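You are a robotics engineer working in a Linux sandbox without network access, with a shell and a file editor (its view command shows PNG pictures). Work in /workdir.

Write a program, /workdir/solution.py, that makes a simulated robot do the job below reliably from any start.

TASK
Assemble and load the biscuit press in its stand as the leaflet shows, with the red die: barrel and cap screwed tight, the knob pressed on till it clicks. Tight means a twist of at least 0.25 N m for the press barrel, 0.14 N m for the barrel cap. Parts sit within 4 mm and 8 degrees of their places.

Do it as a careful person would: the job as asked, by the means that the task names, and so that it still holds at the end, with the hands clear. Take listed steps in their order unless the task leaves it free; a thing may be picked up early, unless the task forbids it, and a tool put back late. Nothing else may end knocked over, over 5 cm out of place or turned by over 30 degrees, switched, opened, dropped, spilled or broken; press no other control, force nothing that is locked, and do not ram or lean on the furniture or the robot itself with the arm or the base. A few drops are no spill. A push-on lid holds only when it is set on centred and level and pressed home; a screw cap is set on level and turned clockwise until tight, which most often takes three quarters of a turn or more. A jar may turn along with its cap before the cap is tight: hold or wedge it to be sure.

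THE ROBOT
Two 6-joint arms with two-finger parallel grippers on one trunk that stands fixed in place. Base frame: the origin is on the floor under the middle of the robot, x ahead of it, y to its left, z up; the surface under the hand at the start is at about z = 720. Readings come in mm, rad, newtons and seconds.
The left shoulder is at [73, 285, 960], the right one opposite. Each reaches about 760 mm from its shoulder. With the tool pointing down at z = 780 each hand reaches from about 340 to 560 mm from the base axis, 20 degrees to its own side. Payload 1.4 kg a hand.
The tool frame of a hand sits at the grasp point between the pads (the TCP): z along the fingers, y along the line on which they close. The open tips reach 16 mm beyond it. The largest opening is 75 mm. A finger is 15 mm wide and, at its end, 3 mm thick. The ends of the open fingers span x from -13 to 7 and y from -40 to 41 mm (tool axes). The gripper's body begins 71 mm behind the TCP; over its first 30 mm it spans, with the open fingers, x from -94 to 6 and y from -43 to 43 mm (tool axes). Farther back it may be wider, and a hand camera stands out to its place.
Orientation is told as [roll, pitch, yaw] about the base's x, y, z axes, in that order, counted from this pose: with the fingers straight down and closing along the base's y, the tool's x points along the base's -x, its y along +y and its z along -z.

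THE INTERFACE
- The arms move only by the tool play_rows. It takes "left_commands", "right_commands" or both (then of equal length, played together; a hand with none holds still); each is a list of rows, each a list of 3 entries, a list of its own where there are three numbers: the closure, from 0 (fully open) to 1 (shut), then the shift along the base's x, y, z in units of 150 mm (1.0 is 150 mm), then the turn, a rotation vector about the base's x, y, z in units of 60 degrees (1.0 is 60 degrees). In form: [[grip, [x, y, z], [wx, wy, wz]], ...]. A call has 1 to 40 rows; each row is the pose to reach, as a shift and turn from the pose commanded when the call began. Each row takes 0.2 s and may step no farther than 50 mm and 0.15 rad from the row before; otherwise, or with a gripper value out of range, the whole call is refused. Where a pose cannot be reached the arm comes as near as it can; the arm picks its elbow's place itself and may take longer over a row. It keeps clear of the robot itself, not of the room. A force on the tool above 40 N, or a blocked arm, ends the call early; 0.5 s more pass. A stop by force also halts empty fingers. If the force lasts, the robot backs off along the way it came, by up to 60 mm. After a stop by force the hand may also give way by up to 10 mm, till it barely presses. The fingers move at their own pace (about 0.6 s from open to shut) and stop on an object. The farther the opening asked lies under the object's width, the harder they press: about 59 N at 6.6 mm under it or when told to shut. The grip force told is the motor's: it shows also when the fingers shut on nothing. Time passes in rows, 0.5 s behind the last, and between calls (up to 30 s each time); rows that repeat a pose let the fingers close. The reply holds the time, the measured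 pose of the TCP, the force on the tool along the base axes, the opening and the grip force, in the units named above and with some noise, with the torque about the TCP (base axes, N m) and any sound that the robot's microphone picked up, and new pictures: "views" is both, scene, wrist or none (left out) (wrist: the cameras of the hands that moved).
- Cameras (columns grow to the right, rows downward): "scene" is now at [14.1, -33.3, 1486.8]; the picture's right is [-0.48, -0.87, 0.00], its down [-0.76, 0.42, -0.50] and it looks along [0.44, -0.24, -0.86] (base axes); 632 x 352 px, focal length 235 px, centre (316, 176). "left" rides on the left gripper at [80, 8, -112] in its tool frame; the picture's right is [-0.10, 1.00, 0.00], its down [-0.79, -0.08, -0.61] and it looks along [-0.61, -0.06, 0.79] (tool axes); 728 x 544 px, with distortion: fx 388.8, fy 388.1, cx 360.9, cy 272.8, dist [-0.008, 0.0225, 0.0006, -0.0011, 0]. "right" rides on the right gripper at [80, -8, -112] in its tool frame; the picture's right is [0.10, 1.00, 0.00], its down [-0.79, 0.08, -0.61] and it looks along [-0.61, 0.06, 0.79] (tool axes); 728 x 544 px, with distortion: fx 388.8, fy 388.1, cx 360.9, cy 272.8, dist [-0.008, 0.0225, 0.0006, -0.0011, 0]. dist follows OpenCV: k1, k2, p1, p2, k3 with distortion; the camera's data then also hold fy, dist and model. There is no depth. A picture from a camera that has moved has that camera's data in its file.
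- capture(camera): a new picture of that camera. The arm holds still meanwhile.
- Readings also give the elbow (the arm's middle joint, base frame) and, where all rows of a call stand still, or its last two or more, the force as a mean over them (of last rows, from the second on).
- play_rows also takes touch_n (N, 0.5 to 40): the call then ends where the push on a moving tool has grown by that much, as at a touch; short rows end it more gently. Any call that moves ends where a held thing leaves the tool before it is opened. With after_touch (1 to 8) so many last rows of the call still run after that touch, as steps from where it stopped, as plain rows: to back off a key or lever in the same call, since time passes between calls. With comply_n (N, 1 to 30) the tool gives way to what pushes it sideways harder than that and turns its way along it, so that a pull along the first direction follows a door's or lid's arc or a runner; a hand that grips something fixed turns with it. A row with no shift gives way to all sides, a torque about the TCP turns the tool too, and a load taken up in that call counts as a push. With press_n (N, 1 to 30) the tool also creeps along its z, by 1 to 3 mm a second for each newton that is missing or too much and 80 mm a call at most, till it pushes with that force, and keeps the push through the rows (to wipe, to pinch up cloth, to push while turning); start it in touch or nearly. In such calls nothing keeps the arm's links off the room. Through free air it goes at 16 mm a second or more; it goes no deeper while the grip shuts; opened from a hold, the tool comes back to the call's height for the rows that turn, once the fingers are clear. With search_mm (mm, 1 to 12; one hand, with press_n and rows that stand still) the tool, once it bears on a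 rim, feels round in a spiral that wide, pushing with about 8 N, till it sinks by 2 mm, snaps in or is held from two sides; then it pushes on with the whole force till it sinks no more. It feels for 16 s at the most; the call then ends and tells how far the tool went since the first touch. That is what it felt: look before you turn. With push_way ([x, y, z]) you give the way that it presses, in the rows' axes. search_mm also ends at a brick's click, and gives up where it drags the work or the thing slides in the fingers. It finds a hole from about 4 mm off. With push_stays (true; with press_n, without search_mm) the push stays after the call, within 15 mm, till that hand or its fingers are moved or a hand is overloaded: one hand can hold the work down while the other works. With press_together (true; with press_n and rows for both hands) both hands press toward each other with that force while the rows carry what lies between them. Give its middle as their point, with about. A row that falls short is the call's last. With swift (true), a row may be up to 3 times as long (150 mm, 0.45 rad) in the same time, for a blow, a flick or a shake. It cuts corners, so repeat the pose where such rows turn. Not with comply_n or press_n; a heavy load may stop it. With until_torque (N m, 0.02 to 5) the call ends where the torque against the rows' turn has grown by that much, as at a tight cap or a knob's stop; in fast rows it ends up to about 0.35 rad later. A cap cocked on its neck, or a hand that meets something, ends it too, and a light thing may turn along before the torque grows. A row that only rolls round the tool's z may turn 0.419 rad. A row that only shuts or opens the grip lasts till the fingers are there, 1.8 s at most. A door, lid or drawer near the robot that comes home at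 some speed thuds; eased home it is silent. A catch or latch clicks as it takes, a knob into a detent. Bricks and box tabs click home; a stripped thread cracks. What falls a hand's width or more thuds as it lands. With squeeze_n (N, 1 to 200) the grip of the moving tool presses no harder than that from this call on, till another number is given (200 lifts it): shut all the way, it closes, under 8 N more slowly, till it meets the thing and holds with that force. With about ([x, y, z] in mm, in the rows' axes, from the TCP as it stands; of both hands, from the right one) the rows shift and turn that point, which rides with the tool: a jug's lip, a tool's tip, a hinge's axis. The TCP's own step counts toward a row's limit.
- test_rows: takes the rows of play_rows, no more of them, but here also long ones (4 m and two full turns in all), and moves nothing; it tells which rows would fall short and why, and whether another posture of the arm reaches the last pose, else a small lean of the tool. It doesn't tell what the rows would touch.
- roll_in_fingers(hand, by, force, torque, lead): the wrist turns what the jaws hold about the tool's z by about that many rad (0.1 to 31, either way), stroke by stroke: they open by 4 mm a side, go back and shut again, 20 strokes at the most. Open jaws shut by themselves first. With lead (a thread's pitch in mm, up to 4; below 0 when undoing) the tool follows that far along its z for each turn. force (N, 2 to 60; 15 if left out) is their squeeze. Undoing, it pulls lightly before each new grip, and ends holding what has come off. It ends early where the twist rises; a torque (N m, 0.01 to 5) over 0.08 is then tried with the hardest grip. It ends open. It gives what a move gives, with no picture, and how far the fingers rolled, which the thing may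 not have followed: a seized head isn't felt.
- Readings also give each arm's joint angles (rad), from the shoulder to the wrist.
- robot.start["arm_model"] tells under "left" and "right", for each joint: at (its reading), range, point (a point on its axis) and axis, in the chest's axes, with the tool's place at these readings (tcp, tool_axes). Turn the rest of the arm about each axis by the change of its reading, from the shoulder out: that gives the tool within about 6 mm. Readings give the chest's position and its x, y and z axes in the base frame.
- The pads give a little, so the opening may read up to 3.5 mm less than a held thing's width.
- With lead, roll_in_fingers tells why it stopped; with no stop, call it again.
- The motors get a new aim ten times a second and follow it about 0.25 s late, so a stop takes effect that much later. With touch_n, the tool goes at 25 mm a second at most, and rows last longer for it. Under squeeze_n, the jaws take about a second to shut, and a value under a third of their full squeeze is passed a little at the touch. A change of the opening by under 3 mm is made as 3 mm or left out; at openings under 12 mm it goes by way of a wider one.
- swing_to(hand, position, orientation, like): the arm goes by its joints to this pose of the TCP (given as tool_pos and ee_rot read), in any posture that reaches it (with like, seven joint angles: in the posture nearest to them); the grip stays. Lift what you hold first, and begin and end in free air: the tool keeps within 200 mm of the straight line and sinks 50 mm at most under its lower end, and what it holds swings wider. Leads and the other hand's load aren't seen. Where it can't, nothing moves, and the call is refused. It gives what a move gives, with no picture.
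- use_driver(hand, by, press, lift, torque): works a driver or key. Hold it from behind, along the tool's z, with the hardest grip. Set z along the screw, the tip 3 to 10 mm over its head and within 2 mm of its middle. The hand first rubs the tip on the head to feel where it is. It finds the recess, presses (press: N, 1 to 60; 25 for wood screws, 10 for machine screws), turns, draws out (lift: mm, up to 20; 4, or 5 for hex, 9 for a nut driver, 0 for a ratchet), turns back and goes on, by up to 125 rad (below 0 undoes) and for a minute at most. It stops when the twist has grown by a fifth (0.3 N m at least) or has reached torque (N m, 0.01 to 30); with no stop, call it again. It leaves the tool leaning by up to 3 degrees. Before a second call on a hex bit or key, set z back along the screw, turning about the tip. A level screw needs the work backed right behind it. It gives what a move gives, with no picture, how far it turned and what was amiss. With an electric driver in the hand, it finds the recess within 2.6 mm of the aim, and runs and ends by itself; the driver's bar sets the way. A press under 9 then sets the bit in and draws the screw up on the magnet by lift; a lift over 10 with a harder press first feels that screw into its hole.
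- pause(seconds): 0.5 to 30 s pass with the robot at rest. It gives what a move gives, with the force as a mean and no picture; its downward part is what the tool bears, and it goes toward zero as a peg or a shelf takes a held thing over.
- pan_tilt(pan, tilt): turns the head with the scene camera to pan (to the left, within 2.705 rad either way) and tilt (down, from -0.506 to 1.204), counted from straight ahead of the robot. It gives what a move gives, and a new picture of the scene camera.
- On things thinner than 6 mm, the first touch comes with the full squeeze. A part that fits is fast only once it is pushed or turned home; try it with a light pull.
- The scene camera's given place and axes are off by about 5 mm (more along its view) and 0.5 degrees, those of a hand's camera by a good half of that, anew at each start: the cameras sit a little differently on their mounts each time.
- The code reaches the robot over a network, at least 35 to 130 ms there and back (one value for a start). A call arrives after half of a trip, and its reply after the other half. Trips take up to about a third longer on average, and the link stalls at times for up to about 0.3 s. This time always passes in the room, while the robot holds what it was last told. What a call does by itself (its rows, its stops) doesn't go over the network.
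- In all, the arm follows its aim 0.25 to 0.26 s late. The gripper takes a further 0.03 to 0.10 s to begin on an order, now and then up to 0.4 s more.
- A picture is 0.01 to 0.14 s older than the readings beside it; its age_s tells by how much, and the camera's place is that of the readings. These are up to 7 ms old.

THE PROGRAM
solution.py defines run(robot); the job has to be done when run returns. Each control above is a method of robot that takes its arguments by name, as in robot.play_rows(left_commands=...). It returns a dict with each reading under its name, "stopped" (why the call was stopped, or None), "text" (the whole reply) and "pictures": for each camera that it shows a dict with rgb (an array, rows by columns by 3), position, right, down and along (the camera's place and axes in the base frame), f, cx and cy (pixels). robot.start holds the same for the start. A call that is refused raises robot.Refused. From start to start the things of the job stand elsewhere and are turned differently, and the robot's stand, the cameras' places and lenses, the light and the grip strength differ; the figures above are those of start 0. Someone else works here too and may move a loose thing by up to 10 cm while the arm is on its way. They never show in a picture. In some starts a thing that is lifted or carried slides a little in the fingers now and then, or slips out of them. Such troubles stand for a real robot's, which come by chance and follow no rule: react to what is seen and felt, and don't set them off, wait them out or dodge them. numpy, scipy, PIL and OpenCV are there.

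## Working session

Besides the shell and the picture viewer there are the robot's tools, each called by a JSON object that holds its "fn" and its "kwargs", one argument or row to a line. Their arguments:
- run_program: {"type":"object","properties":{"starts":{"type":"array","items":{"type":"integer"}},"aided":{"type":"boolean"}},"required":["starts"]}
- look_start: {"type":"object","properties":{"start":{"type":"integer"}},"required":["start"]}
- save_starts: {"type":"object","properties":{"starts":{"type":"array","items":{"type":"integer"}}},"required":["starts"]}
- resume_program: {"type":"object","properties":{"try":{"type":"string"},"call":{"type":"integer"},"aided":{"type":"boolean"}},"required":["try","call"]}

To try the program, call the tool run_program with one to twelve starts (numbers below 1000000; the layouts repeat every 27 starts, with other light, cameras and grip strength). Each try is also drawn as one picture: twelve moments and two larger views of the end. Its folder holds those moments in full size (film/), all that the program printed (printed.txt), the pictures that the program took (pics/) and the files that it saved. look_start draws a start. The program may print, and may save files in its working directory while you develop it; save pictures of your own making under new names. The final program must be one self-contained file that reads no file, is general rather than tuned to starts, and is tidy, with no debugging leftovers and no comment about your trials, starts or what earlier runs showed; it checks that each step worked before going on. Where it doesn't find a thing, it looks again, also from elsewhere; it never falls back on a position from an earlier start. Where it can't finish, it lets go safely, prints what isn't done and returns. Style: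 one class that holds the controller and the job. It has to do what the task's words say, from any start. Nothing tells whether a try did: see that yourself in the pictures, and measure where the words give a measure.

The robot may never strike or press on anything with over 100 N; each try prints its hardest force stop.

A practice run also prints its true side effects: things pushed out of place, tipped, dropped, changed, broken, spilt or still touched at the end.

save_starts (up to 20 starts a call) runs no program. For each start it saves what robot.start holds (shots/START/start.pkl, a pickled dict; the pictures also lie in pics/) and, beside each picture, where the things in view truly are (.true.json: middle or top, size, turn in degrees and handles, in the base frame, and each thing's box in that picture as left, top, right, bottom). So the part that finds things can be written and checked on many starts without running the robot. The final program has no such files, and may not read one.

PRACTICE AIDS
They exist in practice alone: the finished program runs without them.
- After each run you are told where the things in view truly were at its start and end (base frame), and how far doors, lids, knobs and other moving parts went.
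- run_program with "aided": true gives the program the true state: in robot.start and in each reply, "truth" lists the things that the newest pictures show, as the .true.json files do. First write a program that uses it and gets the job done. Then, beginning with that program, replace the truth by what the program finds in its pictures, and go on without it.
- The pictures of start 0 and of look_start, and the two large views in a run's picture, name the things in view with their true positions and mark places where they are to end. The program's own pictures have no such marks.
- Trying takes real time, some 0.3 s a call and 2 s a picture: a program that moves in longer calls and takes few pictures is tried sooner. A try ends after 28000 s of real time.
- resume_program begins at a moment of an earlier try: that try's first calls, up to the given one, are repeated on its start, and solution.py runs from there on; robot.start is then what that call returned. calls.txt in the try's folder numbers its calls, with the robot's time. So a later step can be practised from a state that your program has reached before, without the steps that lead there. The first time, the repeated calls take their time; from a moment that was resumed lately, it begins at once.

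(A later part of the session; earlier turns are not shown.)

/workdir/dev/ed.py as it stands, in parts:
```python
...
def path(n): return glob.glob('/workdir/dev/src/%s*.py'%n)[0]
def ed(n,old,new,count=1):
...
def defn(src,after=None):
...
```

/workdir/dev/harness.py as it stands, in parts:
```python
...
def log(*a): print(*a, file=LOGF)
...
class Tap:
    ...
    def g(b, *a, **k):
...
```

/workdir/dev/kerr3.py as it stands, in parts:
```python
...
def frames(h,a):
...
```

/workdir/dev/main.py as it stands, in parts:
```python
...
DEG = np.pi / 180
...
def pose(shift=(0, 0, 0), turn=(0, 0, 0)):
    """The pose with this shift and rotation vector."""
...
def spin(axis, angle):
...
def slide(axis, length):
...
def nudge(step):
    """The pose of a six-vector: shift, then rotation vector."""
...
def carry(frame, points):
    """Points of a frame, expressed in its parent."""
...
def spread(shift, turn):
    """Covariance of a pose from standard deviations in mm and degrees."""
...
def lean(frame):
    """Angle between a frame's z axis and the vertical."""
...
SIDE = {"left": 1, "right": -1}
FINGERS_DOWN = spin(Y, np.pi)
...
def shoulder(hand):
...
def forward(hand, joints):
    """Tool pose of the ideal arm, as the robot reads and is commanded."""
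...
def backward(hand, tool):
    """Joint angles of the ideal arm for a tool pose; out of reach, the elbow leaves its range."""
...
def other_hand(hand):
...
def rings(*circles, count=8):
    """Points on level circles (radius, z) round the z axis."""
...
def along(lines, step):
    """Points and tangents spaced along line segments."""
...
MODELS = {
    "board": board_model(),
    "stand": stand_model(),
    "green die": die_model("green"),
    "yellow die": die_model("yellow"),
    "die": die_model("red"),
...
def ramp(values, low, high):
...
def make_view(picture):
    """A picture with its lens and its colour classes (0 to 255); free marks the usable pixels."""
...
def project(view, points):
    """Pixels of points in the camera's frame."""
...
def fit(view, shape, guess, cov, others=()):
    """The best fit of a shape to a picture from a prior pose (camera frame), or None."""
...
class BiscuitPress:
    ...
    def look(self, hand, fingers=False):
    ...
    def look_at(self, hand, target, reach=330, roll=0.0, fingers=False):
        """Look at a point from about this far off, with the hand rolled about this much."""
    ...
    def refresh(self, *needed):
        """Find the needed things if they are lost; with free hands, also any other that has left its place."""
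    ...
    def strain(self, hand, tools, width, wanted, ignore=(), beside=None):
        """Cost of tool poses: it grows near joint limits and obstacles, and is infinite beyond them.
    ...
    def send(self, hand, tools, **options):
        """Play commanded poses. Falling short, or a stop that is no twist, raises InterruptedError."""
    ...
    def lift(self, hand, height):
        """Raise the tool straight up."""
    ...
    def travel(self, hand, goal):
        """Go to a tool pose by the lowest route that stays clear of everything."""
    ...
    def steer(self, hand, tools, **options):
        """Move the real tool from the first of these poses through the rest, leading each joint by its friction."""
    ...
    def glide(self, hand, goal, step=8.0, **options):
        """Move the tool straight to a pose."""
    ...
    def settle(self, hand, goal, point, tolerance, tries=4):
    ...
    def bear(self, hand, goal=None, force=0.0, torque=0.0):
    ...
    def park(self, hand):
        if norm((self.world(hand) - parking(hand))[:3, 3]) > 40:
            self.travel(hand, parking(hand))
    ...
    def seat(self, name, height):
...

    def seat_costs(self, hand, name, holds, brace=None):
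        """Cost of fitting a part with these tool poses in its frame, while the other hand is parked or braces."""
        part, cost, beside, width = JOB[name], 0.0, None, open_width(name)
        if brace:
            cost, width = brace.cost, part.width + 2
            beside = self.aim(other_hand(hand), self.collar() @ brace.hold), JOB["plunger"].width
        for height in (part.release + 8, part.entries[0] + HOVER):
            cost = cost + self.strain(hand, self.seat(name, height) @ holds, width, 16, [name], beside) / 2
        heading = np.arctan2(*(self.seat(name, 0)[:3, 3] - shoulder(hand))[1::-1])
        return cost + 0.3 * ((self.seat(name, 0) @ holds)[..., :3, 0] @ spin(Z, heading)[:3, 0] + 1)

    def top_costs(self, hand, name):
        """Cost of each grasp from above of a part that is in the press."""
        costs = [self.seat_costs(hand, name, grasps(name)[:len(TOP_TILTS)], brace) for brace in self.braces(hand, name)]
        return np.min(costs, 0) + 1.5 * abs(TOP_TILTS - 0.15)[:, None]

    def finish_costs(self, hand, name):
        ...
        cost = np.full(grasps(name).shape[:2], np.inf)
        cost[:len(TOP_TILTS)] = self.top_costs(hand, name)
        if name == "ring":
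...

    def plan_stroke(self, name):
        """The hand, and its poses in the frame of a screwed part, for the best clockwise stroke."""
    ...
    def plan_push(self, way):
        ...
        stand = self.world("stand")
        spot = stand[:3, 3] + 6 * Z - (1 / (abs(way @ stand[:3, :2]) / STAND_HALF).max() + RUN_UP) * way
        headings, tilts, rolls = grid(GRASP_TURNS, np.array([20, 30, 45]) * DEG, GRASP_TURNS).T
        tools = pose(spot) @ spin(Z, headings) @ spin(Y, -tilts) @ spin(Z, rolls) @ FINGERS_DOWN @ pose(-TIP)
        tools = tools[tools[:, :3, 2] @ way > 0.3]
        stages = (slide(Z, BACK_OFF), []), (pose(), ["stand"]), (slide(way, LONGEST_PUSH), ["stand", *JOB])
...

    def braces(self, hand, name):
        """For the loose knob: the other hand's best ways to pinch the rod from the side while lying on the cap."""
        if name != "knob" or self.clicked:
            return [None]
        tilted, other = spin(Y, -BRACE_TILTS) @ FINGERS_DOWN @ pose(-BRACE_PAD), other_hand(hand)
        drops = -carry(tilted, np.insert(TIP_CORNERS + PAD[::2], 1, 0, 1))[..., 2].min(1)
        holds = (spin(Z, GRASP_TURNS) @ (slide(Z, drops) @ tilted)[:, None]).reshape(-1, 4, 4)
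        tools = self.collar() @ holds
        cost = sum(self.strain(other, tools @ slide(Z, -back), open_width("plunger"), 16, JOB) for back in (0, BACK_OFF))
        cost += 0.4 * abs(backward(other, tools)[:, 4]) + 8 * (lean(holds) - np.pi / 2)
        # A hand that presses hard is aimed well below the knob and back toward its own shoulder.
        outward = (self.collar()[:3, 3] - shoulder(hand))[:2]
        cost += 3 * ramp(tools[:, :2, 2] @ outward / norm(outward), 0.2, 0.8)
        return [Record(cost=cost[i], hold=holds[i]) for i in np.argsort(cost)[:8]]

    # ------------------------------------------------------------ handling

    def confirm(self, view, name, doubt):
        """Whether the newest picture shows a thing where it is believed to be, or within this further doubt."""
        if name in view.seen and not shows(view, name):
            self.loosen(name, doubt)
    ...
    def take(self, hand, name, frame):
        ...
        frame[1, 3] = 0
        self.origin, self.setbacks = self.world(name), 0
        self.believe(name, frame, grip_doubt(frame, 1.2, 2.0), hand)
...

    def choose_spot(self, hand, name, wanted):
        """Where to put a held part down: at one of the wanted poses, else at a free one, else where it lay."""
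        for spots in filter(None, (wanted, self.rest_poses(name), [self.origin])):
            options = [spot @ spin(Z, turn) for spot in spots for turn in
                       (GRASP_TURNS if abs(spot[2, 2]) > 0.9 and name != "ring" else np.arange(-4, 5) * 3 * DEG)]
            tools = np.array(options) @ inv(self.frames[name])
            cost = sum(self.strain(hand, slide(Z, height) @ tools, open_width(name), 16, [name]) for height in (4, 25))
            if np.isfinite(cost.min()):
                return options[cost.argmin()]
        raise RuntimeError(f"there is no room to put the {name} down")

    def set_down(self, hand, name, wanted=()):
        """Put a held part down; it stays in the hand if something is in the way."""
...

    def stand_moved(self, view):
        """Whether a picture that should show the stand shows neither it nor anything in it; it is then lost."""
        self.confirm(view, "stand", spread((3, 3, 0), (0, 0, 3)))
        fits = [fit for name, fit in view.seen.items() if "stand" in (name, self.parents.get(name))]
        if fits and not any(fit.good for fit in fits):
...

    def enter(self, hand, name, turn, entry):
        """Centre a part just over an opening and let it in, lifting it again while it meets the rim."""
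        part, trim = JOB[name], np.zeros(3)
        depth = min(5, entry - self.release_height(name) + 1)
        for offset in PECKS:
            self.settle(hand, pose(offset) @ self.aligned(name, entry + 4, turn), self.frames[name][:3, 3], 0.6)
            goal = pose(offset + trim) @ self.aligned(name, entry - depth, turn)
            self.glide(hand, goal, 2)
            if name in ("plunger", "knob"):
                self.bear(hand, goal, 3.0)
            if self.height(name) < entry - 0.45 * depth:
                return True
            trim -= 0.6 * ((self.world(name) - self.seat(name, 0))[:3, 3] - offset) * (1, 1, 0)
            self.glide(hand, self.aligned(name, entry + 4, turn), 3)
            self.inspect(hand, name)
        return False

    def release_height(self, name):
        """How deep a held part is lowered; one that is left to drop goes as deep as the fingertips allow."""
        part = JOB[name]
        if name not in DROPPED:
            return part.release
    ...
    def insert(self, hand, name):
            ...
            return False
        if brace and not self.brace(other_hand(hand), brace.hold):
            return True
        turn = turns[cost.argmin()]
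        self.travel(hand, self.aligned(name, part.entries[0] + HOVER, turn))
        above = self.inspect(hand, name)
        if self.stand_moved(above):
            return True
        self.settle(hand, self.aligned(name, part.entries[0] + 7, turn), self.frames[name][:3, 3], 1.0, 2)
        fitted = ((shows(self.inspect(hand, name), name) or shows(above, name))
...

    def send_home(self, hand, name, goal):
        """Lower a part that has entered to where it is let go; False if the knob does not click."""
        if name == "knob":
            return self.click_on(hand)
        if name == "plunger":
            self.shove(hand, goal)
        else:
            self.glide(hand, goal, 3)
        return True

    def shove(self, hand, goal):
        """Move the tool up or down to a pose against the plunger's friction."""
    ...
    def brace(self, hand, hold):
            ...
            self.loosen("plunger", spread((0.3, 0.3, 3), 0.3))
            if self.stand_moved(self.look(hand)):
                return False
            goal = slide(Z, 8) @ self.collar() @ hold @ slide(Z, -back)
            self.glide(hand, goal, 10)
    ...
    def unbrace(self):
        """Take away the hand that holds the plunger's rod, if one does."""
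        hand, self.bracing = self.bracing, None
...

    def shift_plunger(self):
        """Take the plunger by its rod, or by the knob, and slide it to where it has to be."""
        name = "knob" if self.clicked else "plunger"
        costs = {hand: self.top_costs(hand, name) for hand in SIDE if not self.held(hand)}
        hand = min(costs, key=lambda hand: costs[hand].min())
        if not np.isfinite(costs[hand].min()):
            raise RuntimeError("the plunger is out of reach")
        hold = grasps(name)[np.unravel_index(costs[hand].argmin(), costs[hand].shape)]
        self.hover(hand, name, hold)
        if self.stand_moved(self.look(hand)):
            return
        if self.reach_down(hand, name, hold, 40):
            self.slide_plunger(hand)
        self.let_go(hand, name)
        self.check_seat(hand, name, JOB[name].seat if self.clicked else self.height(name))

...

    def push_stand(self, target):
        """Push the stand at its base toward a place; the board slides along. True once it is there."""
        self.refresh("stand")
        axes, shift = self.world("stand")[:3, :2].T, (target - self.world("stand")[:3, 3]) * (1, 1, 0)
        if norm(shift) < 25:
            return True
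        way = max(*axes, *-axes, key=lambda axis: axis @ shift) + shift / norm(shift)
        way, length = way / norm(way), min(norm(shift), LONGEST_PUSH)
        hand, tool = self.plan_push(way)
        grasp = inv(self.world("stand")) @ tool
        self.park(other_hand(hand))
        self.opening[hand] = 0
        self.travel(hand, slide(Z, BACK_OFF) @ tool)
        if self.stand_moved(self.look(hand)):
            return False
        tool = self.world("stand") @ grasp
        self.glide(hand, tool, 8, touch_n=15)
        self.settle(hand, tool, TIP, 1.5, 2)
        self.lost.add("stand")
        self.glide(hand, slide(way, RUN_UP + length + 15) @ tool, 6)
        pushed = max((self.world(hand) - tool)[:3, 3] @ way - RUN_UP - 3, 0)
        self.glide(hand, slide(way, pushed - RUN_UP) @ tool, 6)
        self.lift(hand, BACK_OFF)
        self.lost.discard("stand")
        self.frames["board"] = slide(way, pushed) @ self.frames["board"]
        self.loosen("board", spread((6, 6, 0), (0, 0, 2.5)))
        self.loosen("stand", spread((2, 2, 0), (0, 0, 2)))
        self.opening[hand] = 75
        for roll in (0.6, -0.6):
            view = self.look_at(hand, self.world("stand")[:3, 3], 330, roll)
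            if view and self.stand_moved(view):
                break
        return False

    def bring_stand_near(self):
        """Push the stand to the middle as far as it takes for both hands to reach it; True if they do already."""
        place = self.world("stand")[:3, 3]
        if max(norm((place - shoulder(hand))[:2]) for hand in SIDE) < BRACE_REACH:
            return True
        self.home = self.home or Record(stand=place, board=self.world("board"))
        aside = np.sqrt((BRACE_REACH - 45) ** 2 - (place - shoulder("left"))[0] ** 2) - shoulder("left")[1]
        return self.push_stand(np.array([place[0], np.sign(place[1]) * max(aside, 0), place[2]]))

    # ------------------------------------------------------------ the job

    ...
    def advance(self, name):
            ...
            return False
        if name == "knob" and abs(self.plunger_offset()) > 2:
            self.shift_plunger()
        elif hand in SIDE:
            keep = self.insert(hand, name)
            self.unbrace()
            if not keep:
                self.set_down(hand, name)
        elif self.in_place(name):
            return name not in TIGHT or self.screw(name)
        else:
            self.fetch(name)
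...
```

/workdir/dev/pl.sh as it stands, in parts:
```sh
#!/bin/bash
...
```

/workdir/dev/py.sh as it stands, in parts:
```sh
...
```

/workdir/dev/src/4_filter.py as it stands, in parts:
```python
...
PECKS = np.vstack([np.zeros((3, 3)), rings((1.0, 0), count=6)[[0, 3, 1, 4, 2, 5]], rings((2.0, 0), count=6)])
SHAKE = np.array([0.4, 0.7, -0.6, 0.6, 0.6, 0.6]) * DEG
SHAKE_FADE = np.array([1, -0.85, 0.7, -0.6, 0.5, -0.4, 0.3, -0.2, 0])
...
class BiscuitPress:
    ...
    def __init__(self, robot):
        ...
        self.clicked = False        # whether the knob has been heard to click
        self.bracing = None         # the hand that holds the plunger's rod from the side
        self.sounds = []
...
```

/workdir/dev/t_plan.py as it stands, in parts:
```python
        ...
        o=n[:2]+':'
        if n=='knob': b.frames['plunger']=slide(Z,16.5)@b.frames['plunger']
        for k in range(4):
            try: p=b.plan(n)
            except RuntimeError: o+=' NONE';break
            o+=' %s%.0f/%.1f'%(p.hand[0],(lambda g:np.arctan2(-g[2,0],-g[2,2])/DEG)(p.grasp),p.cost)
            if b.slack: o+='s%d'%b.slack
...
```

```bash
cd /workdir/dev; cp -r src /tmp/src_before_c9; ./py.sh <<'E'
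from ed import *
# ---- stand check raises
defn('''
    def stand_moved(self, view):
        pass
''')
ed(8,'''    def stand_moved(self, view):
        pass''','''    def expect_stand(self, view):
        """A picture that should show the stand must show it or something in it, else the stand is lost."""
        self.confirm(view, "stand", spread((3, 3, 0), (0, 0, 3)))
        fits = [fit for name, fit in view.seen.items() if "stand" in (name, self.parents.get(name))]
        if fits and not any(fit.good for fit in fits):
            self.lost.add("stand")
            raise InterruptedError("the stand has moved")''')
ed(8,'''            if self.stand_moved(self.look(hand)):
                return False
            axis, hold''','''            self.expect_stand(self.look(hand))
            axis, hold''')
# ---- planning
defn('''
    def seat_costs(self, hand, name, holds, brace=None):
        """Cost of fitting a part with these tool poses in its frame, while the other hand is parked or braces."""
        part, cost, beside, width = JOB[name], 0.0, None, open_width(name)
        if brace:
            cost, width = brace.cost, part.width + 2 if name == "knob" else width
            beside = self.aim(other_hand(hand), self.collar() @ brace.hold), min(brace.opening, JOB["plunger"].width)
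        for height in (part.release + 8, part.entries[0] + HOVER):
            cost = cost + self.strain(hand, self.seat(name, height) @ holds, width, 16, [name], beside) / 2
        # A camera that sees an opening edge-on cannot tell where along its view it lies.
        eyes = (holds @ self.frames[hand, "camera"])[..., :3, 3]
        cost = cost + 4 * ramp(eyes[..., 2] / norm(eyes, axis=-1), 0.45, 0)
        heading = np.arctan2(*(self.seat(name, 0)[:3, 3] - shoulder(hand))[1::-1])
        return cost + 0.3 * ((self.seat(name, 0) @ holds)[..., :3, 0] @ spin(Z, heading)[:3, 0] + 1)
''')
defn('''
    def top_costs(self, hand, name, brace):
        """Cost of each grasp from above of a part that is in the press."""
        return self.seat_costs(hand, name, grasps(name)[:len(TOP_TILTS)], brace) + 1.5 * abs(TOP_TILTS - 0.15)[:, None]
''')
ed(7,'''        cost[:len(TOP_TILTS)] = self.top_costs(hand, name)''','''        cost[:len(TOP_TILTS)] = np.min([self.top_costs(hand, name, brace) for brace in self.braces(hand, name)], 0)''')
defn('''
    def braces(self, hand, name):
        """The other hand's best ways to lie on the cap from the side, for the steps that need it.

        Its shut fingertips hold the press down while the plunger is raised; for the knob it pinches the rod.
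        """
        if name not in ("plunger", "knob") or self.parents.get("cap") != "stand" or self.clicked:
            return [None]
        short, opening, force = (0, open_width("plunger"), 1.5) if name == "knob" else (22, 0, 6.0)
        tilted, other = spin(Y, -BRACE_TILTS) @ FINGERS_DOWN @ pose(-BRACE_PAD), other_hand(hand)
        drops = -carry(tilted, np.insert(TIP_CORNERS + PAD[::2], 1, 0, 1))[..., 2].min(1)
        holds = (spin(Z, GRASP_TURNS) @ (pose(np.outer(drops, Z) - short * X) @ tilted)[:, None]).reshape(-1, 4, 4)
        tools = self.collar() @ holds
        cost = sum(self.strain(other, tools @ slide(Z, -back), opening, 16, JOB) for back in (0, BACK_OFF))
        cost += 0.4 * abs(backward(other, tools)[:, 4]) + 8 * (lean(holds) - np.pi / 2)
        # A hand that presses hard is aimed well below the knob and back toward its own shoulder.
        outward = (self.collar()[:3, 3] - shoulder(hand))[:2]
        cost += 3 * ramp(tools[:, :2, 2] @ outward / norm(outward), 0.2, 0.8)
        return [Record(cost=cost[i], hold=holds[i], opening=opening, force=force) for i in np.argsort(cost)[:8]]
''')
defn('''
    def plan_shift(self, name):
        """The hand and the grasp that slide the plunger by this part, and the other hand's brace."""
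        options = [(self.top_costs(hand, name, brace), hand, brace) for hand in SIDE for brace in self.braces(hand, name)]
        cost, hand, brace = min(options, key=lambda option: option[0].min())
        if not np.isfinite(cost.min()):
            raise RuntimeError("the plunger is out of reach")
        return hand, grasps(name)[np.unravel_index(cost.argmin(), cost.shape)], brace
''',after='plan_stroke')
ed(7,'''stand[:3, 3] + 6 * Z''','''stand[:3, 3] + 8 * Z''')
ed(7,'''        tools = tools[tools[:, :3, 2] @ way > 0.3]''','''        tools = tools[(tools[:, :3, 2] @ way > 0.3) & (abs(tools[:, 2, 0]) < 0.3)]''')
# ---- motion
ed(6,'''        if norm((self.world(hand) - parking(hand))[:3, 3]) > 40:''','''        if hand != self.bracing and norm((self.world(hand) - parking(hand))[:3, 3]) > 40:''')
defn('''
    def plough(self, hand, tool, way, length):
        """Drive the fingertips this far from a pose against a resistance; gives how far they got.

        Each joint is led by the sum of its lags, which keeps the soft arm on its line.
        """
        lead, done = np.zeros(6), 0.0
        for _ in range(80):
            joints = self.aim(hand, slide(way, done + 8) @ tool)
            self.send(hand, forward(hand, joints + lead)[None])
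            lead += 0.6 * (joints - self.joints[hand])
            gone = carry(self.world(hand), TIP[None])[0] - carry(tool, TIP[None])[0]
            done = gone @ way
            if done > length or gone[2] > 5:
                break
        return done
''',after='bear')
# ---- job
ed(8,'''        self.origin, self.setbacks = self.world(name), 0''','''        self.origin, self.setbacks = self.world(hand) @ frame, 0''')
defn('''
    def choose_spot(self, hand, name, wanted):
        """Where to put a held part down: at one of the wanted poses, else at a free one, else where it lay."""
        turns = spin(Z, np.arange(-4, 5) * 3 * DEG if name == "ring" else np.arange(72) * 5 * DEG)
        for spots in filter(None, (wanted, self.rest_poses(name), [self.origin])):
            options = np.vstack([spot @ turns for spot in spots])
            tools = options @ inv(self.frames[name])
            cost = sum(self.strain(hand, slide(Z, height) @ tools, open_width(name), 16, [name]) for height in (4, 25))
            if np.isfinite(cost.min()):
                return options[cost.argmin()]
        raise RuntimeError(f"there is no room to put the {name} down")
''')
defn('''
    def enter(self, hand, name, turn, entry):
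        """Centre a part just over an opening and let it in, lifting it again while it meets the rim."""
        depth, trim = min(5, entry - self.release_height(name) + 1), np.zeros(3)
        for count, offset in enumerate(PECKS):
            self.settle(hand, pose(offset) @ self.aligned(name, entry + 4, turn), self.frames[name][:3, 3], 0.6)
            goal = pose(offset + trim) @ self.aligned(name, entry - depth, turn)
            self.glide(hand, goal, 2)
            if name in ("plunger", "knob"):
                self.bear(hand, goal, 3.0)
            trim -= 0.6 * ((self.world(name) - self.seat(name, 0))[:3, 3] - offset) * (1, 1, 0)
            # Higher up, rubbing would tip the press.
            for radius in RUBS if count % 2 and JOB[name].base in ("stand", "ring") else ():
                if self.height(name) >= entry - 0.45 * depth:
                    self.rub(hand, name, goal, radius)
            if self.height(name) < entry - 0.45 * depth:
                return True
            self.glide(hand, self.aligned(name, entry + 4, turn), 3)
            self.inspect(hand, name)
        return False
''')
defn('''
    def rub(self, hand, name, goal, radius):
        """Take a part that rests on a rim once round a tool pose, turning it to and fro."""
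        turns = np.outer(np.sin(np.arange(24) * np.pi / 3), Z) * radius * DEG
        circle = np.vstack([np.zeros((1, 6)), np.c_[rings((radius, 0), count=24), turns], np.zeros((1, 6))])
        self.steer(hand, goal @ self.frames[name] @ nudge(circle) @ inv(self.frames[name]))
''',after='enter')
ed(8,'''        if brace and not self.brace(other_hand(hand), brace.hold):
            return True
''','''        if brace:
            self.brace(other_hand(hand), brace)
            if not self.clasp(self.bracing, "plunger", 60) or self.plunger_offset() > 4:
                return False
''')
ed(8,'''        if self.stand_moved(above):
            return True
''','''        self.expect_stand(above)
''')
defn('''
    def send_home(self, hand, name, goal):
        """Lower a part that has entered to where it is let go; False if it sticks, or the knob does not click."""
        if name == "knob":
            return self.click_on(hand)
        if name == "plunger":
            self.shove(hand, goal)
        else:
            self.glide(hand, goal, 3)
        return name == "dough" or self.height(name) < max(self.release_height(name), JOB[name].rest) + 4
''')
defn('''
    def brace(self, hand, brace):
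        """Lay the fingers on the cap from the side."""
        self.park(other_hand(hand))
        self.opening[hand] = brace.opening
        self.travel(hand, slide(Z, 10) @ self.collar() @ brace.hold @ slide(Z, -BACK_OFF))
        self.bracing = hand
        for back in (35, 0):
            self.loosen("plunger", spread((0.3, 0.3, 3), 0.3))
            self.expect_stand(self.look(hand))
            goal = slide(Z, 8) @ self.collar() @ brace.hold @ slide(Z, -back)
            self.glide(hand, goal, 10)
            self.settle(hand, goal, BRACE_PAD, 1.5, 2)
        self.look(hand)
        self.settle(hand, slide(Z, 4) @ self.collar() @ brace.hold, BRACE_PAD, 0.7)
        self.bear(hand, self.collar() @ brace.hold, brace.force)
''')
ed(8,'''"""Take away the hand that holds the plunger's rod, if one does."""''','''"""Take away the hand that lies on the cap, if one does."""''')
ed(4,'''# the hand that holds the plunger's rod from the side''','''# the hand that lies on the cap''')
defn('''
    def shift_plunger(self):
        """Take the plunger by its rod, or by the knob, and slide it to where it has to be."""
        name = "knob" if self.clicked else "plunger"
        hand, hold, brace = self.plan_shift(name)
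        if brace:
            self.brace(other_hand(hand), brace)
        self.hover(hand, name, hold)
        self.expect_stand(self.look(hand))
        if self.reach_down(hand, name, hold, 40):
            self.slide_plunger(hand)
        self.let_go(hand, name)
        self.unbrace()
        self.check_seat(hand, name, JOB[name].seat if self.clicked else self.height(name))
''')
defn('''
    def push_stand(self, target):
        """Push the stand at its base toward a place; the board slides along. True once it is there."""
        self.refresh("stand")
        axes, shift = self.world("stand")[:3, :2].T, (target - self.world("stand")[:3, 3]) * (1, 1, 0)
        if norm(shift) < 25:
            return True
        way = max(*axes, *-axes, key=lambda axis: axis @ shift) + shift / norm(shift)
        way /= norm(way)
        hand, tool = self.plan_push(way)
        grasp = inv(self.world("stand")) @ tool
        self.park(other_hand(hand))
        self.opening[hand] = 0
        self.travel(hand, slide(Z, BACK_OFF) @ tool)
        self.expect_stand(self.look(hand))
        tool = self.world("stand") @ grasp
        self.glide(hand, tool, 8, touch_n=15)
        self.settle(hand, tool, TIP, 1.5, 2)
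        self.lost.add("stand")
        pushed = max(self.plough(hand, tool, way, RUN_UP + min(shift @ way, LONGEST_PUSH)) - RUN_UP - 4, 0)
        self.glide(hand, slide(way, pushed - RUN_UP) @ tool, 6)
        self.lift(hand, BACK_OFF)
        self.lost.discard("stand")
        self.frames["board"] = slide(way, pushed) @ self.frames["board"]
        self.loosen("board", spread((6, 6, 0), (0, 0, 2.5)))
        self.loosen("stand", spread((2, 2, 0), (0, 0, 2)))
        self.opening[hand] = 75
        for roll in (0.6, -0.6):
            if view := self.look_at(hand, self.world("stand")[:3, 3], 330, roll):
                self.expect_stand(view)
        return False
''')
defn('''
    def bring_stand_near(self):
        """Push the stand toward the farther shoulder unless both hands reach it; True if they do."""
        place = self.world("stand")[:3, 3]
        gap = max(((shoulder(hand) - place) * (1, 1, 0) for hand in SIDE), key=norm)
        if norm(gap) < BRACE_REACH:
            return True
        self.home = self.home or Record(stand=place, board=self.world("board"))
        return self.push_stand(place + gap * (1 - (BRACE_REACH - 35) / norm(gap)))
''')
ed(8,'''        if name == "knob" and abs(self.plunger_offset()) > 2:
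            self.shift_plunger()
        elif hand in SIDE:
            keep = self.insert(hand, name)
            self.unbrace()
            if not keep:
                self.set_down(hand, name)
''','''        if hand in SIDE:
            fitted = self.insert(hand, name)
            self.unbrace()
            if not fitted:
                self.set_down(hand, name)
        elif name == "knob" and abs(self.plunger_offset()) > 3:
            self.shift_plunger()
''')
ed(4,'''SHAKE = np.array''','''RUBS = (1.5, 2.5, 3.5)                      # radii of the circles in which a part feels for an opening
SHAKE = np.array''')
E
grep -n "stand_moved" src/*.py; python build.py; ./py.sh <<'E'
from rl import *
# direction check of the hold-down offset
tilted=spin(Y,-BRACE_TILTS)@FINGERS_DOWN@pose(-BRACE_PAD);print(tilted[0])
# heights after send_home in earlier runs
import re
out={}
for n in (25,28,29):
  for d in dirs(n):
    r=Run(d);L=open(d+'/out.txt').read()
    for m in re.finditer(r'#(\d+) t\d+ enter (\w+) (\w+) \S+ (\S+) -> True',L):
        c,h,name=int(m[1]),m[2],m[3]
        if name=='knob' or name=='cap' and float(m[4])>110: continue
        sn=[x for x in r.snaps if x[0]=='studied' and x[1]<c][-1]
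        b,_=r.bot(sn[1],'studied');k=c+1
        while r.calls[k+2][0]=='test_rows' or r.calls[k+1][0]=='test_rows' or (h+'_commands' in r.calls[k+2][1] and r.calls[k+2][1][h+'_commands'][0][0]>0.99): k+=1
        b.note(r.calls[k][2]);out.setdefault(name,[]).append(b.height(name)-max(b.release_height(name),JOB[name].rest))
for k,v in out.items(): print(k,np.sort(v))
E
```

```text
[[ -0.1   0.    1.  -13. ]
 [  0.    1.    0.    0. ]
 [ -1.    0.   -0.1   0.1]
 [  0.    0.    0.    1. ]]Traceback (most recent call last):
  File "<stdin>", line 9, in <module>
  File "/workdir/dev/rl.py", line 13, in __init__
    s.d=d;s.start=int(d.split('start')[-1].split('_')[0]);s.calls,s.snaps=pickle.load(open(d+'/log.pkl','rb'))
                                                                                      ~~~~^^^^^^^^^^^^^^^^^^^
FileNotFoundError: [Errno 2] No such file or directory: '/workdir/runs/025_start18/log.pkl'
```

```bash
cd /workdir/dev; ./py.sh <<'E'
from rl import *
import re,os
out={}
for n in (25,28,29):
  for d in dirs(n):
    if not os.path.exists(d+'/log.pkl'): continue
    try: r=Run(d)
    except Exception as e: print(d,e);continue
    L=open(d+'/out.txt').read()
    for m in re.finditer(r'#(\d+) t\d+ enter (\w+) (\w+) \S+ (\S+) -> True',L):
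        c,h,name=int(m[1]),m[2],m[3]
        if name=='knob' or name=='cap' and float(m[4])>110: continue
        sn=[x for x in r.snaps if x[0]=='studied' and x[1]<c][-1]
        b,_=r.bot(sn[1],'studied');k=c+1
        while r.calls[k+2][0]=='test_rows' or r.calls[k+1][0]=='test_rows' or (h+'_commands' in r.calls[k+2][1] and r.calls[k+2][1][h+'_commands'][0][0]>0.99): k+=1
        b.note(r.calls[k][2]);out.setdefault(name,[]).append(b.height(name)-max(b.release_height(name),JOB[name].rest))
for k,v in out.items(): print(k,np.sort(v))
E
```

```text
ring [-0.3  0.5  0.5  1.2  1.6  5.9  6.3  6.3  6.3  6.5  6.6  6.6  6.6  6.7  6.9  7.   7.   7.2  7.2  7.3  7.4  7.6  7.9  8.   9.3]
die [0.5 0.5 0.6 0.6 0.8 0.8 0.8 0.9 0.9 0.9 1.  1.  1.  1.2 1.2 1.2 1.3 1.4 1.5 1.5 1.6 1.8 3.5]
barrel [-1.7 -1.4 -1.4 -1.2 -0.6 -0.6 -0.6 -0.5 -0.5 -0.3 -0.3 -0.1 -0.   0.   0.1  0.1  0.2  0.2  0.2  0.4  1.4]
dough [-2.4 -1.9 -1.2 -1.2 -0.9 -0.8 -0.5 -0.4 -0.3 -0.2  0.   0.2  0.5  0.6  0.6  0.7  1.9  2.4  2.5 41.6]
plunger [-3.6 -3.2 -3.2 -3.1 -2.9 -2.7 -2.5 -2.2 -1.8 -1.7 -1.6 -1.4 -1.2 -1.1 -1.  -0.8  0.2  0.4  0.6]
cap [-0.7 -0.7 -0.6 -0.6 -0.5 -0.5 -0.4 -0.3 -0.3 -0.2 -0.   0.   0.1  0.2  0.5  0.5  0.8  1.1  1.2]
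```

```bash
cd /workdir/dev; cat > /tmp/edit_tplan.py <<'E'
s=open('/workdir/dev/t_plan.py').read()
s=s.replace("""        if n=='knob': b.frames['plunger']=slide(Z,16.5)@b.frames['plunger']
""","""        if n=='knob':
            try: h,g,br=b.plan_shift('plunger');o+=' {%s%.0f/%.1f+%.1f}'%(h[0],np.arctan2(-g[2,0],-g[2,2])/DEG,b.top_costs(h,'plunger',br).min()-br.cost,br.cost)
            except RuntimeError: o+=' {NONE}'
            b.frames['plunger']=slide(Z,16.5)@b.frames['plunger']
""")
open('/workdir/dev/t_plan.py','w').write(s)
E
python /tmp/edit_tplan.py; time ./pl.sh; cut -c1-230 /tmp/p.txt
```

```text
0 12s ri: r8/2.1 | di: r15/2.0 | ba: r112/9.9>L l45/3.2 [r8:195] | do: r15/1.6 | pl: r15/1.2 | ca: r-52/4.4 [r8:195] | kn: {r15/0.4+1.2} r15/2.5
1 14s sec: l/7.4>U142 | ri: l8/2.1 | di: l8/1.7 | ba: r8/1.4 [l8:195] | do: l15/1.6 | pl: r8/0.9 | ca: r-37/3.5 [r8:195] | kn: {l23/0.5+1.8} r8/2.9
2 14s ri: l23/3.1 | di: l23/2.3 | ba: l75/7.7 [l30:150] | do: l30/2.4 | pl: r60/5.1 | ca: l53/6.8 [l30:130] | kn: {l30/1.3+1.1} l53/7.8
3 5s ri: r8/2.1 | di: l23/2.3 | ba: r-60/3.9 [r8:195] | do: r8/1.4 | pl: r8/0.9 | ca: r8/1.7 [r8:195] | kn: {r15/0.5+1.0} r15/2.4
4 13s sec: l/6.6>U150 | ri: l8/2.1 | di: l45/4.6 | ba: r8/1.4 [l8:195] | do: r15/1.6 | pl: r-15/2.0 | ca: r8/1.7 [r8:195] | kn: {l23/0.5+1.6} r15/2.9
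5 5s ri: r38/4.1 | di: l15/2.0 | ba: l-60/4.0 [l15:195] | do: r23/2.0 | pl: r23/1.6 | ca: l23/2.5 [r23:165] | kn: {r30/0.9+1.1} r23/3.1
6 5s ri: r38/3.6 | di: r38/5.0 | ba: r53/3.6 [r53:105] | do: r45/3.2 | pl: r45/2.9 | ca: r45/5.2 [r53:95] | kn: {r45/2.0+0.9} r45/5.3
7 14s sec: l/8.2>U220 | ri: l30/3.2 | di: l30/2.7 | ba: l38/2.7 [l45:110] | do: r53/3.7 | pl: r53/3.7 | ca: r53/6.8 [l45:100] | kn: {l45/1.7+1.1} l45/5.1
8 6s ri: l8/2.1 | di: r15/2.0 | ba: l-60/4.1 [l8:195] | do: l23/2.0 | pl: r15/1.2 | ca: r8/1.7 [l8:195] | kn: {r23/0.5+1.6} r15/2.9
9 14s ri: l8/2.1 | di: l8/1.7 | ba: l90/9.3>L r-37/3.8 [l8:195] | do: r8/1.3 | pl: r8/0.9 | ca: r0/1.7 [r8:195] | kn: {r15/0.4+1.4} r8/2.2
10 40s sec: r/6.3>U266 | ri: l8/2.1 | di: l8/1.7 | ba: r8/1.4 [l8:195] | do: r-76/9.6>M r-45/7.1>U r8/1.5 | pl: r8/0.9 | ca: l30/2.9 [r8:195] | kn: {r15/0.4+1.5} r8/2.5
11 14s ri: l15/2.4 | di: r8/1.7 | ba: r-52/4.8 [r8:195] | do: r23/2.0 | pl: r15/1.2 | ca: r15/2.1 [r8:195] | kn: {r23/0.5+1.2} r23/3.0
12 13s sec: r/7.5>U275 | ri: r0/2.1 | di: r8/1.7 | ba: r8/1.4 [r8:195] | do: r8/1.3 | pl: r8/0.9 | ca: r30/2.4 [r8:195] | kn: {r15/0.5+1.1} r8/2.1
13 14s sec: l/10.1>L257 | ri: l8/2.1 | di: l8/1.7 | ba: r-37/3.8 [l8:195] | do: r8/1.3 | pl: r8/0.9 | ca: l23/2.5 [r7:195] | kn: {r15/0.4+1.2} r8/2.2
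14 15s sec: r/6.6>U134 | ri: l38/3.7 | di: l8/1.7 | ba: l8/1.4 [l8:195] | do: l45/3.2 | pl: r45/2.9 | ca: r45/5.3 [l8:195] | kn: {l8/0.5+0.8} l23/2.7
15 6s ri: l8/2.1 | di: l-22/2.6 | ba: l-60/4.0 [l7:195] | do: l15/1.6 | pl: r-37/3.4 | ca: r-15/3.5 [l8:195] | kn: {l15/0.5+1.3} l30/3.4
16 11s sec: l/7.3>U138 | ri: r23/2.9 | di: r23/2.3 | ba: r23/1.9 [r30:140] | do: r30/2.4 | pl: r30/2.1 | ca: r38/3.4 [r30:120] | kn: {r30/1.3+1.1} r30/3.3
17 34s sec: l/9.0>U164 | ri: l8/2.3 | di: l15/2.0 | ba: l30/2.3 [l15:195] | do: l-62/16.5s4>M r-45/7.4>U l23/2.0 | pl: r45/2.9 | ca: l23/2.5 [l23:165] | kn: {l38/1.1+1.1} r45/5.3
18 12s ri: l30/3.2 | di: l30/2.7 | ba: l90/8.7>L l45/3.3 [r8:195] | do: r23/2.0 | pl: r23/1.6 | ca: r23/2.5 [r15:195] | kn: {r23/0.7+1.2} r23/2.9
19 12s sec: l/7.7>U146 | ri: l8/2.1 | di: l8/1.7 | ba: l23/1.9 [l8:195] | do: l23/2.4 | pl: r75/7.7 | ca: r38/3.8 [l8:195] | kn: {l23/0.7+1.1} l38/4.3
20 11s sec: l/10.9>U259 | ri: r23/2.8 | di: r30/4.2 | ba: r23/2.1 [r30:145] | do: r30/2.4 | pl: r30/2.1 | ca: r30/2.9 [r30:125] | kn: {r30/1.5+1.1} r30/3.2
21 12s ri: l23/2.8 | di: l23/2.3 | ba: r68/7.1 [l38:135] | do: l38/2.8 | pl: r45/2.9 | ca: l30/2.9 [l38:125] | kn: {l45/1.3+1.2} r45/5.2
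22 31s ri: l15/2.4 | di: l15/2.0 | ba: r-60/10.0 [l15:195] | do: l23/2.2 | pl: r38/2.8 | ca: l45/5.7 [l23:155] | kn: {l30/0.9+1.2} r57/16.7s4>M r45/5.3
23 17s sec: r/6.6>U161 | ri: r45/6.4 | di: l30/2.7 | ba: r8/1.4 [r8:195] | do: r15/1.6 | pl: r15/1.3 | ca: r15/2.1 [r8:195] | kn: {r23/0.7+1.1} r15/2.4
24 11s sec: l/6.6>U180 | ri: l23/2.8 | di: r8/1.7 | ba: r8/1.4 [r8:195] | do: r23/2.0 | pl: r23/1.6 | ca: r15/2.1 [r15:195] | kn: {r23/0.7+1.1} r23/2.9
25 124s ri: r15/3.0 | di: r45/5.1 | ba: l-37/7.3>U r23/1.9 [r23:160] | do: r30/2.4 | pl: r30/2.1 | ca: r30/2.9 [r30:140] | kn: {NONE} r0/6.2s4>M r8/6.3s4>M r8/6.3s4>M r7/6.3s4>M
26 13s sec: l/7.3>U153 | ri: r15/2.5 | di: r30/2.7 | ba: r23/1.9 [r23:145] | do: r30/2.4 | pl: r30/2.1 | ca: r23/2.8 [r30:135] | kn: {r45/1.3+1.1} r30/3.2
real	4m44.830s
user	7m55.997s
sys	0m6.453s
```

```bash
cd /workdir/dev; ./py.sh <<'E'
from rl import *
import re,os
for n in (28,29):
  for d in dirs(n):
    if not os.path.exists(d+'/log.pkl'): continue
    r=Run(d);L=open(d+'/out.txt').read()
    for m in re.finditer(r'#(\d+) t\d+ enter (\w+) ring \S+ (\S+) -> True',L):
        c,h=int(m[1]),m[2]
        sn=[x for x in r.snaps if x[0]=='studied' and x[1]<c][-1]
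        b,_=r.bot(sn[1],'studied');o=''
        for k in range(c,c+5):
            b.note(r.calls[k][2]);T={t['name']:t for t in r.calls[k][2]['truth']}.get(TN['ring'])
            o+=' | %.1f F%s'%(b.height('ring'),np.round(r.calls[k][2][h+'_wrist_force'])[2])+(' t%.0f/%.0f'%(T['centre'][2]-742,T['tilt']) if T else '')
        print(n,r.start,c,h,'tilt %.0f'%(lean(b.world(h)@FINGERS_DOWN)/DEG),o)
E
```

```text
28 1 80 left tilt 8  | 24.3 F-0.0 t25/1 | 22.7 F5.0 t24/1 | 23.4 F-1.0 t24/1 | 23.3 F-0.0 t16/0 | 79.6 F-1.0 t16/0
28 2 70 left tilt 22  | 25.5 F2.0 t24/1 | 17.6 F2.0 t16/0 | 18.0 F-0.0 t16/0 | 17.8 F0.0 t16/0 | 71.8 F-2.0 t16/0
28 4 86 left tilt 7  | 23.5 F-0.0 t24/0 | 22.6 F4.0 t24/0 | 23.7 F-0.0 t24/0 | 23.1 F0.0 t21/7 | 78.5 F-0.0 t21/7
28 4 109 right tilt 12  | 24.3 F2.0 t24/1 | 24.0 F4.0 t24/1 | 24.8 F-0.0 t24/1 | 24.5 F0.0 t16/0 | 79.9 F-1.0 t16/0
28 7 82 left tilt 29  | 25.4 F1.0 t26/0 | 23.4 F2.0 t24/0 | 24.1 F1.0 t24/0 | 23.9 F0.0 t16/0 | 75.7 F-1.0 t16/0
28 9 349 left tilt 7  | 23.4 F2.0 t24/1 | 23.2 F5.0 t24/1 | 23.9 F0.0 t24/0 | 23.8 F0.0 t16/0 | 77.3 F-0.0 t16/0
28 18 187 right tilt 7  | 23.5 F1.0 t24/0 | 22.3 F3.0 t24/0 | 22.8 F-1.0 t24/0 | 22.9 F-0.0 t16/0 | 77.1 F-2.0 t16/0
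28 21 44 left tilt 20  | 25.5 F2.0 t27/2 | 25.3 F4.0 t27/2 | 26.4 F-0.0 t27/2 | 26.0 F1.0 t23/11 | 78.3 F-0.0 t23/11
28 21 99 left tilt 29  | 24.1 F1.0 t24/0 | 23.9 F4.0 t24/0 | 24.1 F1.0 t24/0 | 24.1 F0.0 t16/0 | 76.2 F-1.0 t16/0
28 25 59 right tilt 14  | 23.7 F0.0 t24/0 | 23.0 F5.0 t24/0 | 23.6 F0.0 t24/0 | 23.8 F0.0 t16/0 | 78.0 F0.0 t16/0
29 11 171 right tilt 8  | 23.6 F1.0 t24/0 | 16.5 F1.0 t16/0 | 16.7 F-1.0 t16/0 | 16.7 F-0.0 t16/0 | 70.5 F-1.0 t16/0
29 12 65 right tilt 2  | 23.5 F1.0 t24/0 | 23.3 F4.0 t24/0 | 23.5 F1.0 t24/0 | 23.3 F-0.0 t16/0 | 78.8 F-1.0 t16/0
29 14 73 left tilt 30  | 23.5 F2.0 t24/0 | 22.6 F8.0 t24/1 | 23.4 F0.0 t24/1 | 23.3 F-0.0 t16/0 | 78.3 F-2.0 t16/0
29 16 323 right tilt 22  | 24.0 F2.0 t24/0 | 23.6 F4.0 t24/0 | 24.1 F1.0 t24/0 | 24.1 F-0.0 t16/0 | 76.1 F-0.0 t16/0
29 17 68 left tilt 14  | 25.7 F0.0 t26/0 | 23.0 F4.0 t24/0 | 23.6 F-0.0 t24/0 | 23.2 F0.0 t16/0 | 76.7 F-1.0 t16/0
29 20 83 right tilt 15  | 23.6 F2.0 t24/0 | 23.2 F4.0 t24/0 | 24.3 F-1.0 t24/0 | 24.0 F0.0 t16/0 | 77.4 F-0.0 t16/0
29 25 52 right tilt 14  | 25.4 F1.0 t26/1 | 22.6 F4.0 t24/1 | 23.4 F-0.0 t24/1 | 23.3 F1.0 t16/0 | 79.7 F0.0 t16/0
29 52 119 right tilt 15  | 22.5 F0.0 t21/1 | 17.2 F1.0 t16/0 | 17.7 F-0.0 t16/0 | 17.6 F1.0 t16/0 | 72.6 F-0.0 t16/0
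```

```bash
cd /workdir/dev; ./py.sh <<'E'
from ed import *
defn('''
    def rub(self, hand, name, goal, height):
        """Take a part that rests on a rim round a tool pose, turning it to and fro, till it sinks below a height."""
        turns = np.outer(np.sin(np.arange(24) * np.pi / 3), Z) * DEG
        circle = np.pad(np.c_[rings((1, 0), count=24), turns], ((1, 1), (0, 0)))
        for radius in RUBS:
            if self.height(name) >= height:
                self.steer(hand, goal @ self.frames[name] @ nudge(radius * circle) @ inv(self.frames[name]))
''')
ed(8,'''            # Higher up, rubbing would tip the press.
            for radius in RUBS if count % 2 and JOB[name].base in ("stand", "ring") else ():
                if self.height(name) >= entry - 0.45 * depth:
                    self.rub(hand, name, goal, radius)
''','''            if count % 2 and JOB[name].base in ("stand", "ring"):       # higher up, it would tip the press
                self.rub(hand, name, goal, entry - 0.45 * depth)
''')
defn('''
    def send_home(self, hand, name, goal):
        """Lower a part that has entered to where it is let go; False if the knob does not click."""
        if name == "knob":
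            return self.click_on(hand)
        if name == "plunger":
            self.shove(hand, goal)
        else:
            self.glide(hand, goal, 3)
        if name == "ring":
            self.rub(hand, name, goal, JOB[name].rest + 4)
        return True
''')
E
python build.py; ./py.sh <<'E'
from rl import *
import re,os
for n in (28,29):
  for d in dirs(n):
    if not os.path.exists(d+'/log.pkl'): continue
    r=Run(d);L=open(d+'/out.txt').read()
    for m in list(re.finditer(r'#(\d+) t\d+ brace (\w+) ',L))[:1]:
        c,h=int(m[1]),m[2]
        ns=[k for k,hh in r.looks() if k<c][-4:];o=''
        for k in ns:
            b,(hh,f)=r.bot(k);T={t['name']:t for t in r.calls[k][2]['truth']}
            tru=T['plunger']['centre'][2]-T['barrel cap']['centre'][2] if 'plunger' in T and 'barrel cap' in T else np.nan
            rel=lambda:(b.world('plunger')@pose(MODELS['plunger'].centre)-b.world('cap')@pose(MODELS['cap'].centre))[2,3]
            r0=rel();b.loosen('plunger',spread((0,0,6),0));v=b.study(hh,r.pic(k,hh));s=v.seen.get('plunger')
            o+=' | %s true %.0f was %.1f now %.1f s%.2f'%(hh[0],tru,r0,rel(),s.support if s else -1)
        print(n,r.start,o)
E
```

```text
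28 1  | r true 21 was 22.5 now 22.5 s-1.00 | l true 21 was 22.5 now 21.9 s0.31 | l true 21 was 22.1 now 21.9 s0.76 | l true 21 was 26.3 now 25.0 s0.84
28 2  | l true 13 was 20.4 now 20.4 s-1.00 | r true 13 was 20.5 now 17.0 s0.56 | r true 13 was 16.9 now 21.6 s0.50 | r true 13 was 17.0 now 17.1 s0.62
28 4  | r true 14 was 23.1 now 23.1 s-1.00 | l true 14 was 23.1 now 27.5 s0.60 | l true 14 was 27.3 now 27.7 s0.56 | l true 14 was 27.7 now 19.4 s0.66
28 7  | l true 13 was 21.8 now 21.8 s-1.00 | r true 13 was 21.8 now 18.7 s0.77 | r true 13 was 18.8 now 20.7 s0.68 | r true 13 was 20.2 now 19.7 s0.69
28 9  | r true 22 was 22.8 now 22.8 s-1.00 | l true 22 was 22.8 now 22.0 s0.65 | l true 22 was 22.0 now 22.3 s0.81 | l true 22 was 22.3 now 22.9 s0.79
28 18  | r true 13 was 21.8 now 21.8 s-1.00 | l true 13 was 21.8 now 14.3 s0.71 | l true 13 was 21.8 now 23.6 s0.54 | l true 13 was 23.5 now 26.1 s0.63
28 21  | r true 23 was 23.7 now 23.7 s-1.00 | l true 23 was 23.7 now 24.2 s0.67 | l true 23 was 24.0 now 24.0 s0.84 | l true 23 was 24.0 now 23.5 s0.94
29 12  | r true 23 was 23.3 now 23.2 s-1.00 | l true 23 was 23.2 now 23.3 s0.75 | l true 23 was 23.3 now 23.0 s0.84 | l true 23 was 23.0 now 22.9 s0.94
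29 14  | l true 21 was 22.2 now 22.2 s-1.00 | r true 21 was 22.2 now 21.4 s0.87 | r true 21 was 21.3 now 21.2 s0.91 | r true 21 was 21.1 now 20.9 s0.90
29 17  | r true 23 was 23.3 now 23.3 s-1.00 | l true 23 was 23.3 now 55.3 s0.45 | l true 23 was 23.5 now 23.2 s0.68 | l true 23 was 23.1 now 22.7 s0.88
29 20  | r true 21 was 21.7 now 21.8 s-1.00 | l true 21 was 21.8 now 21.7 s0.81 | l true 21 was 21.7 now 25.8 s0.71 | l true 21 was 25.2 now 24.6 s0.76
29 25  | r true 10 was 22.6 now 22.6 s-1.00 | l true 10 was 22.6 now 22.3 s0.56 | l true 10 was 22.2 now 22.2 s0.17 | l true 10 was 22.2 now 22.1 s0.48
29 52  | r true 9 was 22.5 now 22.5 s-1.00 | l true 9 was 22.5 now 22.5 s0.35 | l true 9 was 22.8 now 22.7 s0.33 | l true 9 was 22.7 now 21.0 s0.50
```

```bash
cd /workdir/dev; ./py.sh <<'E'
from rl import *
import re,os
ims=[];lab=[]
for n,s in ((28,21),(28,2),(29,20),(29,25)):
    r=Run(n,s);L=open(r.d+'/out.txt').read();m=re.search(r'#(\d+) t\d+ brace (\w+) ',L);c=int(m[1])
    for k in [k for k,hh in r.looks() if k<c][-3:]:
        b,(h,eye)=r.bot(k,'studied');rgb=r.pic(k,h)['rgb'];v=make_view(r.pic(k,h))
        f=inv(b.world((h,'camera')))@b.world('plunger');u=project(v,carry(f,np.array([[0,0,52.]])))[0].astype(int)
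        im=np.pad(rgb,((100,100),(100,100),(0,0)))[u[1]+30:u[1]+170,u[0]+40:u[0]+160]
        ims.append(cv2.resize(np.ascontiguousarray(im[::-1,::-1]),None,fx=2,fy=2,interpolation=cv2.INTER_CUBIC));lab.append('%d/%d'%(s,k))
sheet(ims,6,'/tmp/s.png',1.0,lab)
E
```

```text
(no output)
```

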